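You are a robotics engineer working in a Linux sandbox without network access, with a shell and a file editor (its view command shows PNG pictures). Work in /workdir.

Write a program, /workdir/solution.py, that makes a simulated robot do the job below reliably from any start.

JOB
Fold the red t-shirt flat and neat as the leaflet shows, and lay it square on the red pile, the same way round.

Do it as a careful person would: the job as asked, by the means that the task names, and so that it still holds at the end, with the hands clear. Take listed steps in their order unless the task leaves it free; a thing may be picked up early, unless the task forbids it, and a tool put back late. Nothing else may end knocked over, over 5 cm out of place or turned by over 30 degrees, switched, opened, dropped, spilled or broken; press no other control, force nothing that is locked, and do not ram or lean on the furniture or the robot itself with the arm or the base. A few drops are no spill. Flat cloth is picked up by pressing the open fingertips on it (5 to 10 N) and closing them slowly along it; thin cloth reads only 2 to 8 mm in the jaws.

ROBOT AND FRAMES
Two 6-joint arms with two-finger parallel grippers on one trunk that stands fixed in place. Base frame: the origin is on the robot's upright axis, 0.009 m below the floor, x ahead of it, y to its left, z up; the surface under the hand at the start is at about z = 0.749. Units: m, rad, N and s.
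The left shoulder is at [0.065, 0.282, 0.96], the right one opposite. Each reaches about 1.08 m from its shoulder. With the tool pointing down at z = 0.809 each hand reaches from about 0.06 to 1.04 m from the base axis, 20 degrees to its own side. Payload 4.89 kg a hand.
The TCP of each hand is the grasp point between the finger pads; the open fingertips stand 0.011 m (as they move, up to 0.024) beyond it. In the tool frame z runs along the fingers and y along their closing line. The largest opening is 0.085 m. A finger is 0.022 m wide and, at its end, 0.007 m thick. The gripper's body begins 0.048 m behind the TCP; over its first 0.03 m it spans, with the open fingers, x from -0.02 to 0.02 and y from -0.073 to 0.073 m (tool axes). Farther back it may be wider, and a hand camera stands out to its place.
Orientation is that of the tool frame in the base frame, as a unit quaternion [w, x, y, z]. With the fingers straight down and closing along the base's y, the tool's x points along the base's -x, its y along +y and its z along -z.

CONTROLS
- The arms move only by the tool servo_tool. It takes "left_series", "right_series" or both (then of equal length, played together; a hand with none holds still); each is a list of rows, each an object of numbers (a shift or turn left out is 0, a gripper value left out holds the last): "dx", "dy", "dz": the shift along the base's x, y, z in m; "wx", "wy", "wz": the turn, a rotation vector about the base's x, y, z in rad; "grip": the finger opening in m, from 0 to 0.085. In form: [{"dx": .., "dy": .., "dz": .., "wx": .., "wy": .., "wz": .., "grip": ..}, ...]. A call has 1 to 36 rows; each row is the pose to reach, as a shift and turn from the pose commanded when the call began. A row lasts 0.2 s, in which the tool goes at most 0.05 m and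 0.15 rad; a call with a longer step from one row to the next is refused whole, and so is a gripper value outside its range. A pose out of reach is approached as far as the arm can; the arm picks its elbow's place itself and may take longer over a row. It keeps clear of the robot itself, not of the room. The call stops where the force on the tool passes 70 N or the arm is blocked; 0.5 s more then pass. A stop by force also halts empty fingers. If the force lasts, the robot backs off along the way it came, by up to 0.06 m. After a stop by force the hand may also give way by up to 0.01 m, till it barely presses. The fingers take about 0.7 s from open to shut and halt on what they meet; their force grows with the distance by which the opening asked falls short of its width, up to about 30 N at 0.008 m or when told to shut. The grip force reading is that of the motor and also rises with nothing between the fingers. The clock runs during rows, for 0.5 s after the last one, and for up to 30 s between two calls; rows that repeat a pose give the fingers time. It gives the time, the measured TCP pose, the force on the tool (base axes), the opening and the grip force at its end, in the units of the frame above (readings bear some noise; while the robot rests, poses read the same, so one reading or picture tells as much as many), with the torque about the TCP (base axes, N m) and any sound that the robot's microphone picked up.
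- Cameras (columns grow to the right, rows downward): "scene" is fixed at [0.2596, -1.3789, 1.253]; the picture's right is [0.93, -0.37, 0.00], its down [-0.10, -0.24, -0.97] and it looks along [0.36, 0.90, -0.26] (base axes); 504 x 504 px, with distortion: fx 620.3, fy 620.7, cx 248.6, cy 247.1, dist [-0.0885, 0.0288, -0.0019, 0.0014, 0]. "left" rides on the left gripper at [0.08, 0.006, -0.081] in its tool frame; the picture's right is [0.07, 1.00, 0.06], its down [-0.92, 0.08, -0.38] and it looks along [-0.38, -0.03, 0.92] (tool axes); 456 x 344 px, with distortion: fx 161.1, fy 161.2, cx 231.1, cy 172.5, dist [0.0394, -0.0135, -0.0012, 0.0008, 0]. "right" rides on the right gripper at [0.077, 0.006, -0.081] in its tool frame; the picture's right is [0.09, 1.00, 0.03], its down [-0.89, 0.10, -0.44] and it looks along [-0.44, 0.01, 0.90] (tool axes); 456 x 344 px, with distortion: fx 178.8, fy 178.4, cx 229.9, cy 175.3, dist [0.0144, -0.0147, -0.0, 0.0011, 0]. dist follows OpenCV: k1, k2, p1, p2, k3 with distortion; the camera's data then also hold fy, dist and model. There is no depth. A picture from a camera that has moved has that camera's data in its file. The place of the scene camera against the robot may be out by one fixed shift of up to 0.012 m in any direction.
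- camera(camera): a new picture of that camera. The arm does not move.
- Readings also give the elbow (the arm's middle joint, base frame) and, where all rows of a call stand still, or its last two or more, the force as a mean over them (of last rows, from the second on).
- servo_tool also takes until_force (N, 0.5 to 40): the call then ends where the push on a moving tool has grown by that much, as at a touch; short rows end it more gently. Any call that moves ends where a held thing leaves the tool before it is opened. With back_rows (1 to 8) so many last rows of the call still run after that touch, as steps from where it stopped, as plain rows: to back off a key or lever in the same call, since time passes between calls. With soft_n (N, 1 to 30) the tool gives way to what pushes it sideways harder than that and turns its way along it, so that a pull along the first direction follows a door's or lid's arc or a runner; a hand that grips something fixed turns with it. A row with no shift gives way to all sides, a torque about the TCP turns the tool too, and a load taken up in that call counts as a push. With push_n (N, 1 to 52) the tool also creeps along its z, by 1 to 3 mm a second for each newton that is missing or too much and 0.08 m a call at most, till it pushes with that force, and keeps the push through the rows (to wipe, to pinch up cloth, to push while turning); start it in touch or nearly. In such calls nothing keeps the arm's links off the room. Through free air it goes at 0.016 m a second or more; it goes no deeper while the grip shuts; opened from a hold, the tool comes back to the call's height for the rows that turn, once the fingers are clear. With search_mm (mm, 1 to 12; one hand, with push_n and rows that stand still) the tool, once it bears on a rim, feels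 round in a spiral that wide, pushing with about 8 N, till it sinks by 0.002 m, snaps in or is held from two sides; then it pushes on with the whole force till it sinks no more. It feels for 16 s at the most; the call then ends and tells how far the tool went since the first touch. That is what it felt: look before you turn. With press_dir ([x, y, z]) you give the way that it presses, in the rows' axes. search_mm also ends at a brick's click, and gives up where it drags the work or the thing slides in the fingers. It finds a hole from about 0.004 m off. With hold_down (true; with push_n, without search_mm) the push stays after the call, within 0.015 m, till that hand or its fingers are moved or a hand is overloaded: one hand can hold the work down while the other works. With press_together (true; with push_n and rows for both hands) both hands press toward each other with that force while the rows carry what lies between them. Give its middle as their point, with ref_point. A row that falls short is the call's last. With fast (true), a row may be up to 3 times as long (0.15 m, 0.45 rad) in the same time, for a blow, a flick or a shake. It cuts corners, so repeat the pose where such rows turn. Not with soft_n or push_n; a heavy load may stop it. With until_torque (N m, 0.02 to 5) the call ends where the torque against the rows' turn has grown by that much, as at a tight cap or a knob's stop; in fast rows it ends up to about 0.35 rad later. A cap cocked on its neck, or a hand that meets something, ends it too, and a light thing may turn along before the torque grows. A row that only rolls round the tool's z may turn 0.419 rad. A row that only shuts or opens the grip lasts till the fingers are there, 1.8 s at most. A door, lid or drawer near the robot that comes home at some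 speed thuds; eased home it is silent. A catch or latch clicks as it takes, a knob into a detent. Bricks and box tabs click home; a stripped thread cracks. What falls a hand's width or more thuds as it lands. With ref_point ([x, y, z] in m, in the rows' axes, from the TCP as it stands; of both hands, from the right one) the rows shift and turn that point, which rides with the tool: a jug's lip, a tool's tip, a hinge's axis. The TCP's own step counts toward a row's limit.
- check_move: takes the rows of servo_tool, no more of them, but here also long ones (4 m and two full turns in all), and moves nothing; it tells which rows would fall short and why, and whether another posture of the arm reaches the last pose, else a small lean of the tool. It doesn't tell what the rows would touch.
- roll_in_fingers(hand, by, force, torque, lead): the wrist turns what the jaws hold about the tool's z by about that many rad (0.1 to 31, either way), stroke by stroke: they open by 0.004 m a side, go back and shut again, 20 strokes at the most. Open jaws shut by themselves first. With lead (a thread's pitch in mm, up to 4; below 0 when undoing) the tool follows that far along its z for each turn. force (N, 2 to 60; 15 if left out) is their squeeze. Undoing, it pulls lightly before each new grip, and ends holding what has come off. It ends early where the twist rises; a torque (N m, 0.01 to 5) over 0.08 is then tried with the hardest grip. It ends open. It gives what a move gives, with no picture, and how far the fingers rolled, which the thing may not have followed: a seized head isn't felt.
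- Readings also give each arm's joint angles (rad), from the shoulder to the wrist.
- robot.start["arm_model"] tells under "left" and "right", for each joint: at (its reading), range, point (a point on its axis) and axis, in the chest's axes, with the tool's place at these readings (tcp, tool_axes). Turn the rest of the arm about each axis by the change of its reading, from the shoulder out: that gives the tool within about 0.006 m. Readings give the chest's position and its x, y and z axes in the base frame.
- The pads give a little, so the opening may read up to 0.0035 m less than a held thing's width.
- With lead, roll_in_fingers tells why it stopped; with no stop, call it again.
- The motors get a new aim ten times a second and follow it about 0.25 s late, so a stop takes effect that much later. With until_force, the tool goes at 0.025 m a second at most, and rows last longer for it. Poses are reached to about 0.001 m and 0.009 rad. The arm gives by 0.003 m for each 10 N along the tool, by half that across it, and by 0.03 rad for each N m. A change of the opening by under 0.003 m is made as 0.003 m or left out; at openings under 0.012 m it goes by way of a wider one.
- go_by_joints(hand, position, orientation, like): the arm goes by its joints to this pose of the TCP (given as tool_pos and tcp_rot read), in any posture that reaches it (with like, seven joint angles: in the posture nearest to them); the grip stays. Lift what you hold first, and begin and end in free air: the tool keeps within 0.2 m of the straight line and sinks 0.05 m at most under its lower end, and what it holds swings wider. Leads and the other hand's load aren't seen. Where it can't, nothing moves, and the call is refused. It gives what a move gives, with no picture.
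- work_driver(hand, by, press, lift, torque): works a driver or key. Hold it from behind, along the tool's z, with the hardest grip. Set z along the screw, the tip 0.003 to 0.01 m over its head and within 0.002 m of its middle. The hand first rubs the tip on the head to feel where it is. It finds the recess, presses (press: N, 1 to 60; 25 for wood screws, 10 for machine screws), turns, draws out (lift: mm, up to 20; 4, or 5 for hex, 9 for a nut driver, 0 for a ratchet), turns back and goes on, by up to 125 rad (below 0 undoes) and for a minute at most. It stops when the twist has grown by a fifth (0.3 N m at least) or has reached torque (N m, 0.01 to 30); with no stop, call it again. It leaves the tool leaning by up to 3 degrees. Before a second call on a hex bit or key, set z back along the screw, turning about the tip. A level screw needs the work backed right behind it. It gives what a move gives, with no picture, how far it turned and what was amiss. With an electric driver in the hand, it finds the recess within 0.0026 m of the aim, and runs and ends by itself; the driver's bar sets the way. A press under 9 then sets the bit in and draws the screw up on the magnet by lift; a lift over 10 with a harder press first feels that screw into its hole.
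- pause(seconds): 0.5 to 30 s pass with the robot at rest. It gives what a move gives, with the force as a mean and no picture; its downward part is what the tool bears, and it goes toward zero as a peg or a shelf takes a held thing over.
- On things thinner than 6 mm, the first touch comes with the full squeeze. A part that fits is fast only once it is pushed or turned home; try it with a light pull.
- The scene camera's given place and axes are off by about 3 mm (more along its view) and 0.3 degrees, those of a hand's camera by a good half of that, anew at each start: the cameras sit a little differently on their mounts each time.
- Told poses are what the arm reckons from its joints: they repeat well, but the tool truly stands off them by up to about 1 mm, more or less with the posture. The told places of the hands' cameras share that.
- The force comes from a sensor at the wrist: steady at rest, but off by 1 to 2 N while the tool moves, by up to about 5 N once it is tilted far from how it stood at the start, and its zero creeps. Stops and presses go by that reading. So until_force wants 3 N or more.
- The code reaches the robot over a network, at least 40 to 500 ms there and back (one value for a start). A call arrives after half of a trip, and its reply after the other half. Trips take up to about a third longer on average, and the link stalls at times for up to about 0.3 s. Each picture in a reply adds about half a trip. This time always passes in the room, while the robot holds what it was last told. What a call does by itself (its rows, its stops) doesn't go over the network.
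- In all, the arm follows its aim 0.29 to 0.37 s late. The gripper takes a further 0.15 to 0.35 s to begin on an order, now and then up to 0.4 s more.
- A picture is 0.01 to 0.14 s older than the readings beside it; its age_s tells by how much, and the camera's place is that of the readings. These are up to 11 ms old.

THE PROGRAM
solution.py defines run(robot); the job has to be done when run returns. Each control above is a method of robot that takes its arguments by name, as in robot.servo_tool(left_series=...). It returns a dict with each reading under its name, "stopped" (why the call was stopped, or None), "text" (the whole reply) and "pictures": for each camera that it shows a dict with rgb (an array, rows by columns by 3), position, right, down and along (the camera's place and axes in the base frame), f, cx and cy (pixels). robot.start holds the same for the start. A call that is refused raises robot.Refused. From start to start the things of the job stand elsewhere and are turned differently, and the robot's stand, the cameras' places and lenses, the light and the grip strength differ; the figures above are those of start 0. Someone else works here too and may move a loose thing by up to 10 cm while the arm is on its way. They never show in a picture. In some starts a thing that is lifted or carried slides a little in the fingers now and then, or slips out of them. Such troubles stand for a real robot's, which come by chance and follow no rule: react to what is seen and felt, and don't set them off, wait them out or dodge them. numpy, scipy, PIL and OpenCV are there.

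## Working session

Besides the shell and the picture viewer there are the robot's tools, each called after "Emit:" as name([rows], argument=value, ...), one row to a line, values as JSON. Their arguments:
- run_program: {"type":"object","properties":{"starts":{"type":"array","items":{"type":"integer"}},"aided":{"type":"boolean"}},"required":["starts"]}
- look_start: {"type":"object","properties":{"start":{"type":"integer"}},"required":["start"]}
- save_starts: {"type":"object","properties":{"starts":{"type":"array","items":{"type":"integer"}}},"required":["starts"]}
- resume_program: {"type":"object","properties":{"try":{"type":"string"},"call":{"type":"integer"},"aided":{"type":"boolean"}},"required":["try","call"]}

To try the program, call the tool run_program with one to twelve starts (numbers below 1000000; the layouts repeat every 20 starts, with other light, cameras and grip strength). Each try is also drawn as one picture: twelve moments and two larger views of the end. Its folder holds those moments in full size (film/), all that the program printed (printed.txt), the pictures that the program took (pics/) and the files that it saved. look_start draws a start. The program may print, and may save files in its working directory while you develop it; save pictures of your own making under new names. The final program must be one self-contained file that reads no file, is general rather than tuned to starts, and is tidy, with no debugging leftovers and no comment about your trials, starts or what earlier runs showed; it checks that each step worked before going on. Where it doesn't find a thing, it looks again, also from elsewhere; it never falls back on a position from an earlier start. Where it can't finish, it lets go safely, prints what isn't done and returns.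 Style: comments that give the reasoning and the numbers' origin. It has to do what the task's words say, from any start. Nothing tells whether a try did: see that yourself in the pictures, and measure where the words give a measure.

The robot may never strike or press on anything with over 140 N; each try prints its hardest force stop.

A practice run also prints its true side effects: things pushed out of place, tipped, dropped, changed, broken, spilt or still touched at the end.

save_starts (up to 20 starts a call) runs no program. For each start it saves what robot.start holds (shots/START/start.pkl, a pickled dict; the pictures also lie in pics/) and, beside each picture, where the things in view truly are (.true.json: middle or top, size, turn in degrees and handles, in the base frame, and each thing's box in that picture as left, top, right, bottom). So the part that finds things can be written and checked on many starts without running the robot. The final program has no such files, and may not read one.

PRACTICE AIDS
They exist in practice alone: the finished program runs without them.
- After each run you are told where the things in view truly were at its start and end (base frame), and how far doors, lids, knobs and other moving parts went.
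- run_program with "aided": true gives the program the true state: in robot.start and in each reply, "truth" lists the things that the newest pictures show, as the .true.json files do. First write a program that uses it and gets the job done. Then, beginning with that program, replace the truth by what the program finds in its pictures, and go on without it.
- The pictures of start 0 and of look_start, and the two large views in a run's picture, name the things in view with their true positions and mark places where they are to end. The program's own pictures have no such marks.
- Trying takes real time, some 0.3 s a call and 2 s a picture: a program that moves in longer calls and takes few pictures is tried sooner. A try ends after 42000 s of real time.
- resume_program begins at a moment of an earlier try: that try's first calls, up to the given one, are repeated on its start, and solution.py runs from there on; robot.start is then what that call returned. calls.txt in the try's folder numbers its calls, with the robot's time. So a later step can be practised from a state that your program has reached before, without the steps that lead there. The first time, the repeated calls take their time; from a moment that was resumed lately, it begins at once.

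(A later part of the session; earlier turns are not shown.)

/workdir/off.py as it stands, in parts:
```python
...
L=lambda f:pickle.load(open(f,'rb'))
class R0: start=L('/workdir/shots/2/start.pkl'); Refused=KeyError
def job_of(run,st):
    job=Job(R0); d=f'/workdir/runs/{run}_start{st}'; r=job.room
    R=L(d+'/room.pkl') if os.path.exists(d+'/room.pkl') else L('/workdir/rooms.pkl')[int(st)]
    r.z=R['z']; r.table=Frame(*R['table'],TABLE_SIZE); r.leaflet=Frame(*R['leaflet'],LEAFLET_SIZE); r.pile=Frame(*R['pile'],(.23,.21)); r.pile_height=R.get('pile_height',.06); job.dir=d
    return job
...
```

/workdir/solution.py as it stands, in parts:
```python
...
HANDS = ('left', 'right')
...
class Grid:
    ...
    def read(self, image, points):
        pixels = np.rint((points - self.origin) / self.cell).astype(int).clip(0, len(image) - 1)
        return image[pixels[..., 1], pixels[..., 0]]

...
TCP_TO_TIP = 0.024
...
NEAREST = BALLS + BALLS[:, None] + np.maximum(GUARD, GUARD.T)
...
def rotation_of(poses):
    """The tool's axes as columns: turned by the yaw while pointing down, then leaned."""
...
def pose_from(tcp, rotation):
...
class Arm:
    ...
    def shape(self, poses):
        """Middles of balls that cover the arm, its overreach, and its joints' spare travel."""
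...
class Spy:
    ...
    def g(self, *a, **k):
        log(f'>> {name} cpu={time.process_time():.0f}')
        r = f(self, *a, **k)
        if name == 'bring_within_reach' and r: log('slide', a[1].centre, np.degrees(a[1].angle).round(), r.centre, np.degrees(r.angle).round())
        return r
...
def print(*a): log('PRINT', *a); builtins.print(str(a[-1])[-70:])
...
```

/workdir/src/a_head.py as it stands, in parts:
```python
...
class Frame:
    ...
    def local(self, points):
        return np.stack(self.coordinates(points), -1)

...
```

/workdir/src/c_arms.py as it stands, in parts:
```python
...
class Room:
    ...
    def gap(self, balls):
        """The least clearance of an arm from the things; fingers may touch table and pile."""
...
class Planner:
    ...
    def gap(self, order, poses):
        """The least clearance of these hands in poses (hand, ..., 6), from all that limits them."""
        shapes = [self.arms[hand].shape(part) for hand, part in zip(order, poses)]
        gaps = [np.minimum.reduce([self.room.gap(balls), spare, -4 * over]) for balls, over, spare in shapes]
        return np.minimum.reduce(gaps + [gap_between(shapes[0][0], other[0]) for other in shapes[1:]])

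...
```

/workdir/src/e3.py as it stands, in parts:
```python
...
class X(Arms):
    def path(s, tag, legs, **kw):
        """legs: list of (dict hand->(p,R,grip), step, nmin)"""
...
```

```bash
cd /workdir && cat >> off.py <<'E'
def pose_of(run,st,n):
    """tool pose from a saved camera record"""
    import json
    f=glob.glob(f'/workdir/runs/{run}_start{st}/pk/{n:03d}_*.pkl')[0]; p=L(f); h='left' if 'left' in f else 'right'
    S=L(f'/workdir/shots/{st}/start.pkl') if os.path.exists(f'/workdir/shots/{st}') else R0.start
    ax=lambda p:np.array([p['right'],p['down'],p['along']]).T; Rt=Rotation.from_quat(np.roll(S[h+'_tcp_rot'],-1)).as_matrix(); D=ax(p)@ax(S['pictures'][h]).T
    pose=pose_from(np.array(p['position'])-D@(np.array(S['pictures'][h]['position'])-S[h+'_tool_pos']),Rotation.from_matrix(D@Rt).as_matrix()); return h,pose
def pairs(job,P,n=4):
    a,b=(job.hands.arms[h].shape(P[h])[0] for h in HANDS); d=np.linalg.norm(a[:,None]-b,axis=-1); g=d-NEAREST
    return [(int(i),int(j),round(float(g[i,j]),3),round(float(d[i,j]),3)) for i,j in zip(*np.unravel_index(np.argsort(g,axis=None)[:n],g.shape))]
def at_tcp(pose,tcp): return np.r_[np.array(tcp)+TCP_TO_TIP*rotation_of(pose)[:,2],pose[3:]]
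E
cat > t9.py <<'E'
exec(open('/workdir/off.py').read())
job=job_of('040',39); P=dict(pose_of('040',39,n) for n in (71,72)); print(P,pairs(job,P))
for l,r in (([0.547,-0.358,0.785],[0.877,-0.219,0.806]),([0.54,-0.359,0.834],[0.877,-0.222,0.889]),([0.534,-0.358,0.864],[0.876,-0.226,0.935]),([0.531,-0.356,0.875],[0.874,-0.234,1.017])):
    Q={'left':at_tcp(P['left'],l),'right':at_tcp(P['right'],r)}; print(pairs(job,Q))
for h in HANDS: print(job.hands.arms[h].shape(Q[h])[0][[0,3,4,8,9,10]])
job=job_of('040',7); P=dict(pose_of('040',7,n) for n in (85,86)); print(P,pairs(job,P))
Q={'left':at_tcp(P['left'],[0.798,-0.268,0.831]),'right':at_tcp(P['right'],[0.58,-0.167,0.821])}; print(pairs(job,Q))
for h in HANDS: print(job.hands.arms[h].shape(Q[h])[0][[0,3,4,8,9,10]])
E
python3 t9.py; ls runs/040_start419/pics | sed -n 50,60p; grep -l check_move -r src* runs/*/solution.py | head -3
```

```text
{'right': array([ 0.878, -0.218,  0.868,  0.213,  0.156,  0.198]), 'left': array([ 0.55 , -0.356,  0.869,  3.094,  0.006, -0.344])} [(10, 6, 0.045, 0.155), (9, 3, 0.045, 0.205), (10, 3, 0.059, 0.219), (10, 7, 0.065, 0.175)]
[(10, 6, 0.06, 0.17), (10, 7, 0.071, 0.181), (10, 9, 0.076, 0.196), (10, 3, 0.089, 0.249)]
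[(10, 6, 0.066, 0.176), (10, 7, 0.08, 0.19), (9, 3, 0.081, 0.241), (10, 3, 0.086, 0.246)]
[(10, 6, 0.068, 0.178), (9, 3, 0.07, 0.23), (10, 3, 0.078, 0.238), (9, 2, 0.083, 0.233)]
[(9, 3, 0.081, 0.241), (10, 3, 0.089, 0.249), (9, 2, 0.09, 0.24), (10, 6, 0.098, 0.208)]
[[-0.025  0.315  0.972]
 [ 0.206  0.069  1.192]
 [ 0.304  0.161  1.192]
 [ 0.561 -0.112  1.077]
 [ 0.463 -0.204  1.077]
 [ 0.529 -0.274  1.103]]
[[ 0.074 -0.286  0.976]
 [ 0.348 -0.284  1.272]
 [ 0.348 -0.418  1.272]
 [ 0.739 -0.416  1.235]
 [ 0.738 -0.282  1.235]
 [ 0.837 -0.281  1.251]]
{'right': array([ 0.592, -0.173,  0.872, -0.444,  0.718, -0.236]), 'left': array([ 0.809, -0.275,  0.871, -0.443,  0.442, -0.437])} [(9, 12, 0.033, 0.138), (9, 14, 0.036, 0.122), (9, 11, 0.054, 0.164), (13, 16, 0.076, 0.126)]
[(9, 12, 0.035, 0.14), (9, 14, 0.042, 0.128), (9, 11, 0.051, 0.161), (13, 16, 0.076, 0.126)]
[[ 0.002  0.297  0.967]
 [ 0.321  0.084  1.093]
 [ 0.395  0.195  1.093]
 [ 0.705 -0.012  0.97 ]
 [ 0.63  -0.123  0.97 ]
 [ 0.698 -0.169  1.028]]
[[ 0.017 -0.292  0.978]
 [ 0.228 -0.2    1.309]
 [ 0.282 -0.323  1.309]
 [ 0.401 -0.271  0.94 ]
 [ 0.347 -0.148  0.94 ]
 [ 0.422 -0.115  0.997]]
076_right.png
078_left.json
078_left.png
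086_right.json
086_right.png
089_left.json
089_left.png
091_right.json
091_right.png
094_left.json
094_left.png
src/e2.py
src/x4.py
src_bak1/e2.py
```

View /workdir/runs/040_start419/film.png

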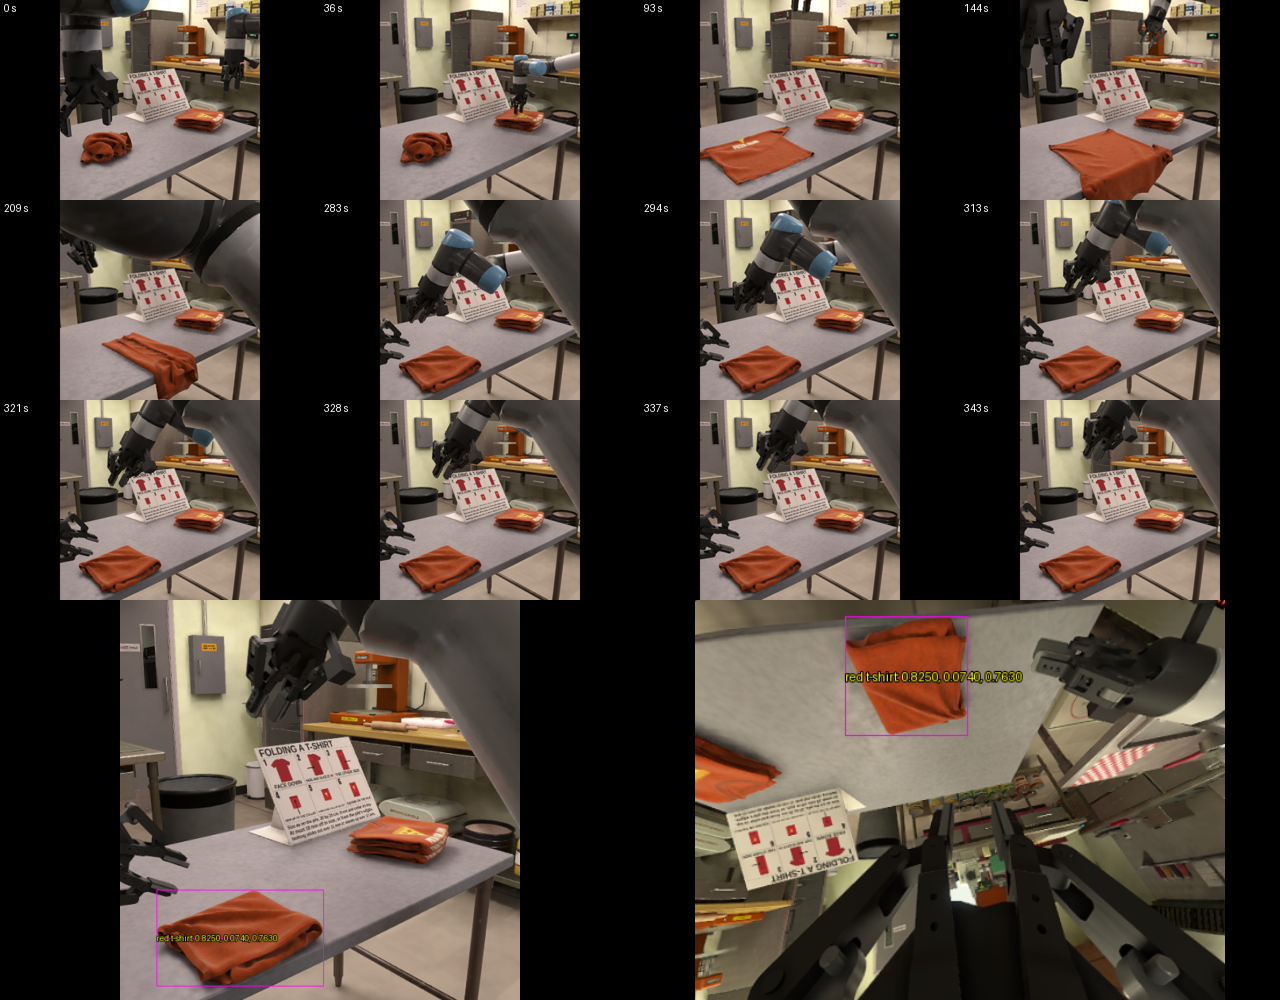

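```bash
cd /workdir && ls runs/040_start39/pics | grep json | tail -32 | tr '\n' ' '; echo; ls runs/040_start419/pics | grep json | tail -32 | tr '\n' ' '; echo; grep -n -B3 -A8 check_move src/x4.py | cut -c1-220 | head -40; ls runs | head -40 | tr '\n' ' '
```

```text
170_right.json 171_scene.json 174_left.json 175_right.json 176_scene.json 178_left.json 179_right.json 180_scene.json 182_left.json 183_right.json 184_scene.json 186_left.json 187_right.json 188_scene.json 190_left.json 191_right.json 192_scene.json 194_left.json 195_right.json 196_scene.json 198_left.json 199_right.json 200_scene.json 202_left.json 203_right.json 204_scene.json 206_left.json 207_right.json 208_scene.json 210_left.json 211_right.json 212_scene.json 
212_right.json 213_scene.json 215_left.json 216_right.json 217_scene.json 219_left.json 220_right.json 221_scene.json 223_left.json 224_right.json 225_scene.json 227_left.json 228_right.json 229_scene.json 231_left.json 232_right.json 233_scene.json 235_left.json 236_right.json 237_scene.json 239_left.json 240_right.json 241_scene.json 243_left.json 244_right.json 245_scene.json 247_left.json 248_right.json 249_scene.json 251_left.json 252_right.json 253_scene.json 
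34-            R['right'] = np.tile(np.r_[.45, -.6, 1.1, 0, 0, 0], (len(R[h]), 1))
35-        R = {h: np.vstack([np.linspace(hands.pose[h], R[h][0], 7)[1:-1], R[h]]) for h in HANDS}
36-        if gap_between(*[A[h].shape(R[h][:6])[0] for h in HANDS]).min() < .06: continue
37:        try: r = robot.check_move(**series_of(hands, R))
38-        except robot.Refused as e: r = {'text': 'REFUSED ' + str(e)}
39-        res.append((kind, R, {k: v for k, v in r.items() if k != 'pictures'}))
40-    pickle.dump(res, open('cal.pkl', 'wb')); print(len(res))
002_start0 003_start1 003_start10 003_start12 003_start13 003_start16 003_start18 003_start19 003_start2 003_start4 003_start6 003_start7 003_start8 008_start102 008_start2 008_start222 008_start42 008_start62 008_start82 009_start62 010_start82 011_start1 011_start10 011_start19 011_start2 011_start4 011_start7 012_start1 012_start2 012_start8 013_start122 013_start22 013_start24 013_start28 013_start32 013_start36 014_start1 014_start2 015_start1 015_start13 
```

```bash
cd /workdir && cat cal.py | cut -c1-250; sed -n 1,33p src/x4.py | cut -c1-220; find . -name cal.pkl; python3 - <<'E'
import pickle,glob
for f in glob.glob('/workdir/runs/*/cal.pkl')[:1]:
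    R=pickle.load(open(f,'rb')); print(len(R)); seen=set()
    for k,_,r in R:
        t=r['text']; key=('other arm' in t,'short' in t)
        if key not in seen: seen.add(key); print(k,list(r),t[:700],'\n')
E
ls runs/040_start39/pics | grep json | sed -n 28,40p| tr '\n' ' '; ls runs/040_start419/pics | grep json | sed -n 38,52p| tr '\n' ' '
```

```text
exec(open('/workdir/env.py').read())
import re,collections
D=[]
for s in (1,2):
  for kind,R,r in L(f'/workdir/runs/014_start{s}/cal.pkl'):
    f=[(int(m[0])-1,m[1].split('(')[0].strip(),h) for h in HANDS for m in re.findall(r'\(row (\d+): ([^;]*)',r.get(h+' hand would fall short',''))]
    D.append((kind,R,min(f) if f else None,r['text'],s))

def series_of(hands, rows):
    out = {}
    for hand, poses in rows.items():
        poses = np.vstack([hands.pose[hand], poses]); rotation = rotation_of(poses)
        tcp = poses[:, :3] - TCP_TO_TIP * rotation[:, :, 2]
        steps = np.c_[tcp[1:] - tcp[0], Rotation.from_matrix(rotation[1:] @ rotation[0].T).as_rotvec()]
        out[hand + '_series'] = [dict(zip(('dx', 'dy', 'dz', 'wx', 'wy', 'wz'), s)) for s in steps.tolist()]
    return out
def run(robot):
    hands = Hands(robot, Room()); rng = np.random.default_rng(START); A = hands.arms; res = []; t0 = time.time()
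    hands.play({h: np.array([hands.pose[h]] * 2) for h in HANDS}, 0.044 if START % 2 else 0.003)
    def rp(xy, z, hand):
        out = xy - A[hand].base[:2]
        return np.r_[xy, z, angle_of(out) + rng.uniform(-2.2, 2.2), rng.uniform(0, .9) * heading(rng.uniform(0, 7))]
    while time.time() - t0 < 100:
        kind = rng.choice(['pair', 'pair', 'pair', 'reach', 'near'])
        if kind == 'pair':
            c = np.array([rng.uniform(.3, .9), rng.uniform(-.5, .35)]); z = rng.choice([.76, .8, 1., 1.25]); d = heading(np.pi / 2 + rng.uniform(-1.5, 1.5))
            P = {h: rp(c + SIDE[h] * d * .03, z, h) for h in HANDS}
            s = np.arange(.3, 0, -.004); R = {h: P[h] + np.outer(s * SIDE[h], np.r_[d, 0, 0, 0, 0]) for h in HANDS}
            sh = {h: A[h].shape(R[h]) for h in HANDS}; g = gap_between(sh['left'][0], sh['right'][0])
            if g[0] < .08 or g[-1] > -.02: continue
            k = np.argmax(g < .08); R = {h: R[h][k:k + 31] for h in HANDS}
            if any((sh[h][1][k:k + 31] > 0).any() or (sh[h][2][k:k + 31] < 0).any() for h in HANDS): continue
        else:
            h = 'left'; a = rng.uniform(-1.45, .2); z = rng.choice([.76, .83, 1.05, 1.25]); P = rp(A[h].base[:2] + .6 * heading(a), z, h)
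            if kind == 'reach':
                P[4:] = rng.uniform(0, 1.4) * heading(a + rng.uniform(-.7, .7)); R = P + np.outer(np.arange(0, .6, .003), np.r_[heading(a), 0, 0, 0, 0])
                k = np.argmax(A[h].shape(R)[1] > -.04); R = {h: R[k:k + 31]}
            else:
                P = rp(np.array([.5, rng.uniform(-.3, .4)]), z, h); R = {h: P - np.outer(np.arange(31) * .013, [1, 0, 0, 0, 0, 0])}
            if A[h].shape(R[h][0])[2] < 0 or A[h].shape(R[h][0])[1] > 0: continue
./runs/015_start6/cal.pkl
./runs/015_start8/cal.pkl
./runs/014_start1/cal.pkl
./runs/014_start2/cal.pkl
./runs/015_start13/cal.pkl
./runs/015_start1/cal.pkl
./runs/015_start4/cal.pkl
./runs/015_start19/cal.pkl
67
086_left.json 088_right.json 091_right.json 092_left.json 094_left.json 095_right.json 096_scene.json 098_left.json 099_right.json 100_scene.json 102_left.json 103_right.json 104_scene.json 123_left.json 126_right.json 128_left.json 129_right.json 136_left.json 137_right.json 138_scene.json 140_left.json 141_right.json 142_scene.json 144_left.json 145_right.json 146_scene.json 148_left.json 149_right.json Traceback (most recent call last):
  File "<stdin>", line 4, in <module>
ValueError: too many values to unpack (expected 3)
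```

```bash
cd /workdir && cat >> off.py <<'E'
def stuck_poses(run,st):
    import json
    d=f'/workdir/runs/{run}_start{st}/pics/'; S=L(f'/workdir/shots/{st}/start.pkl') if os.path.exists(f'/workdir/shots/{st}') else R0.start; out=[]
    for f in sorted(glob.glob(d+'*_scene.json')):
        n=int(os.path.basename(f)[:3]); P={}
        for h,k in zip(HANDS,(n-2,n-1)):
            g=d+f'{k:03d}_{h}.json'
            if not os.path.exists(g): break
            p=json.load(open(g)); p=p.get('camera_data',p)
            ax=lambda p:np.array([p['right'],p['down'],p['along']]).T; Rt=Rotation.from_quat(np.roll(S[h+'_tcp_rot'],-1)).as_matrix(); D=ax(p)@ax(S['pictures'][h]).T
            P[h]=pose_from(np.array(p['position'])-D@(np.array(S['pictures'][h]['position'])-S[h+'_tool_pos']),Rotation.from_matrix(D@Rt).as_matrix())
        else: out.append(P)
    return out
E
cat > t9.py <<'E'
exec(open('/workdir/off.py').read())
job=job_of('040',39)
for P in stuck_poses('040',39)[1:9]: print(P['left'],P['right'],pairs(job,P,3))
job=job_of('040',419); r=job.room
for P in stuck_poses('040',419)[1:5]:
    b=job.hands.arms['left'].shape(P['left']); print(P['left'],P['right'],pairs(job,P,1),r.gap(b[0]).round(3),b[1].round(3),b[2].round(3),r.table.local(b[0][[4,6,8,9]]).round(2).tolist(),b[0][[4,8],2])
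R=L('runs/015_start6/cal.pkl'); seen=set()
for x in R:
    r=[q for q in x if isinstance(q,dict) and 'text' in q]
    for q in r:
        t=q['text']; key=('other arm' in t,'short' in t)
        if key not in seen: seen.add(key); print(list(q),t[:600],'\n')
E
python3 t9.py
```

```text
[ 0.551 -0.356  0.761  3.087  0.142  0.07 ] [ 0.877 -0.217  0.782  0.214  0.017  0.09 ] [(9, 3, 0.017, 0.177), (10, 6, 0.018, 0.128), (10, 5, 0.021, 0.131)]
[ 0.543 -0.357  0.811  3.088  0.142  0.069] [ 0.877 -0.22   0.866  0.214  0.017  0.091] [(9, 3, -0.002, 0.158), (10, 5, 0.014, 0.124), (10, 6, 0.02, 0.13)]
[ 0.537 -0.356  0.84   3.088  0.142  0.068] [ 0.876 -0.224  0.911  0.214  0.017  0.091] [(9, 3, -0.019, 0.141), (10, 5, 0.005, 0.115), (9, 2, 0.012, 0.162)]
[ 0.535 -0.356  0.846  3.088  0.141  0.069] [ 0.876 -0.227  0.933  0.214  0.017  0.09 ] [(9, 3, -0.021, 0.139), (10, 5, 0.008, 0.118), (9, 2, 0.011, 0.161)]
[ 0.535 -0.356  0.848  3.088  0.142  0.069] [ 0.876 -0.228  0.955  0.214  0.017  0.091] [(9, 3, -0.021, 0.139), (9, 2, 0.012, 0.162), (10, 5, 0.013, 0.123)]
[ 0.534 -0.355  0.85   3.088  0.142  0.069] [ 0.876 -0.23   0.97   0.214  0.017  0.09 ] [(9, 3, -0.022, 0.138), (9, 2, 0.01, 0.16), (10, 5, 0.015, 0.125)]
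[ 0.534 -0.355  0.852  3.087  0.142  0.069] [ 0.875 -0.232  0.993  0.214  0.017  0.091] [(9, 3, -0.022, 0.138), (9, 2, 0.01, 0.16), (10, 5, 0.021, 0.131)]
[ 0.534 -0.354  0.852  3.087  0.142  0.069] [ 0.875 -0.232  0.993  0.214  0.017  0.091] [(9, 3, -0.022, 0.138), (9, 2, 0.01, 0.16), (10, 5, 0.021, 0.131)]
[ 0.771  0.227  0.886 -0.306  0.013 -1.019] [ 0.875  0.162  0.901 -0.075  0.599  0.163] [(16, 13, 0.054, 0.104)] 0.018 -0.199 0.032 [[-0.76, 0.54], [-0.6, 0.59], [-0.45, 0.64], [-0.41, 0.52]] [1.281 1.06 ]
[ 0.769  0.254  0.904 -0.306  0.014 -1.019] [ 0.857  0.157  0.93  -0.076  0.602  0.165] [(15, 14, 0.078, 0.13)] -0.005 -0.194 0.036 [[-0.77, 0.54], [-0.61, 0.6], [-0.46, 0.66], [-0.41, 0.54]] [1.289 1.083]
[ 0.764  0.241  0.906 -0.313 -0.004 -1.023] [ 0.851  0.156  0.939 -0.076  0.602  0.165] [(15, 14, 0.069, 0.121)] 0.005 -0.195 0.035 [[-0.77, 0.54], [-0.61, 0.6], [-0.46, 0.66], [-0.41, 0.53]] [1.29  1.084]
[ 0.76   0.241  0.913 -0.314 -0.016 -1.025] [ 0.84   0.153  0.957 -0.076  0.601  0.164] [(15, 14, 0.072, 0.124)] 0.005 -0.194 0.036 [[-0.77, 0.54], [-0.61, 0.6], [-0.46, 0.66], [-0.41, 0.53]] [1.293 1.092]
```

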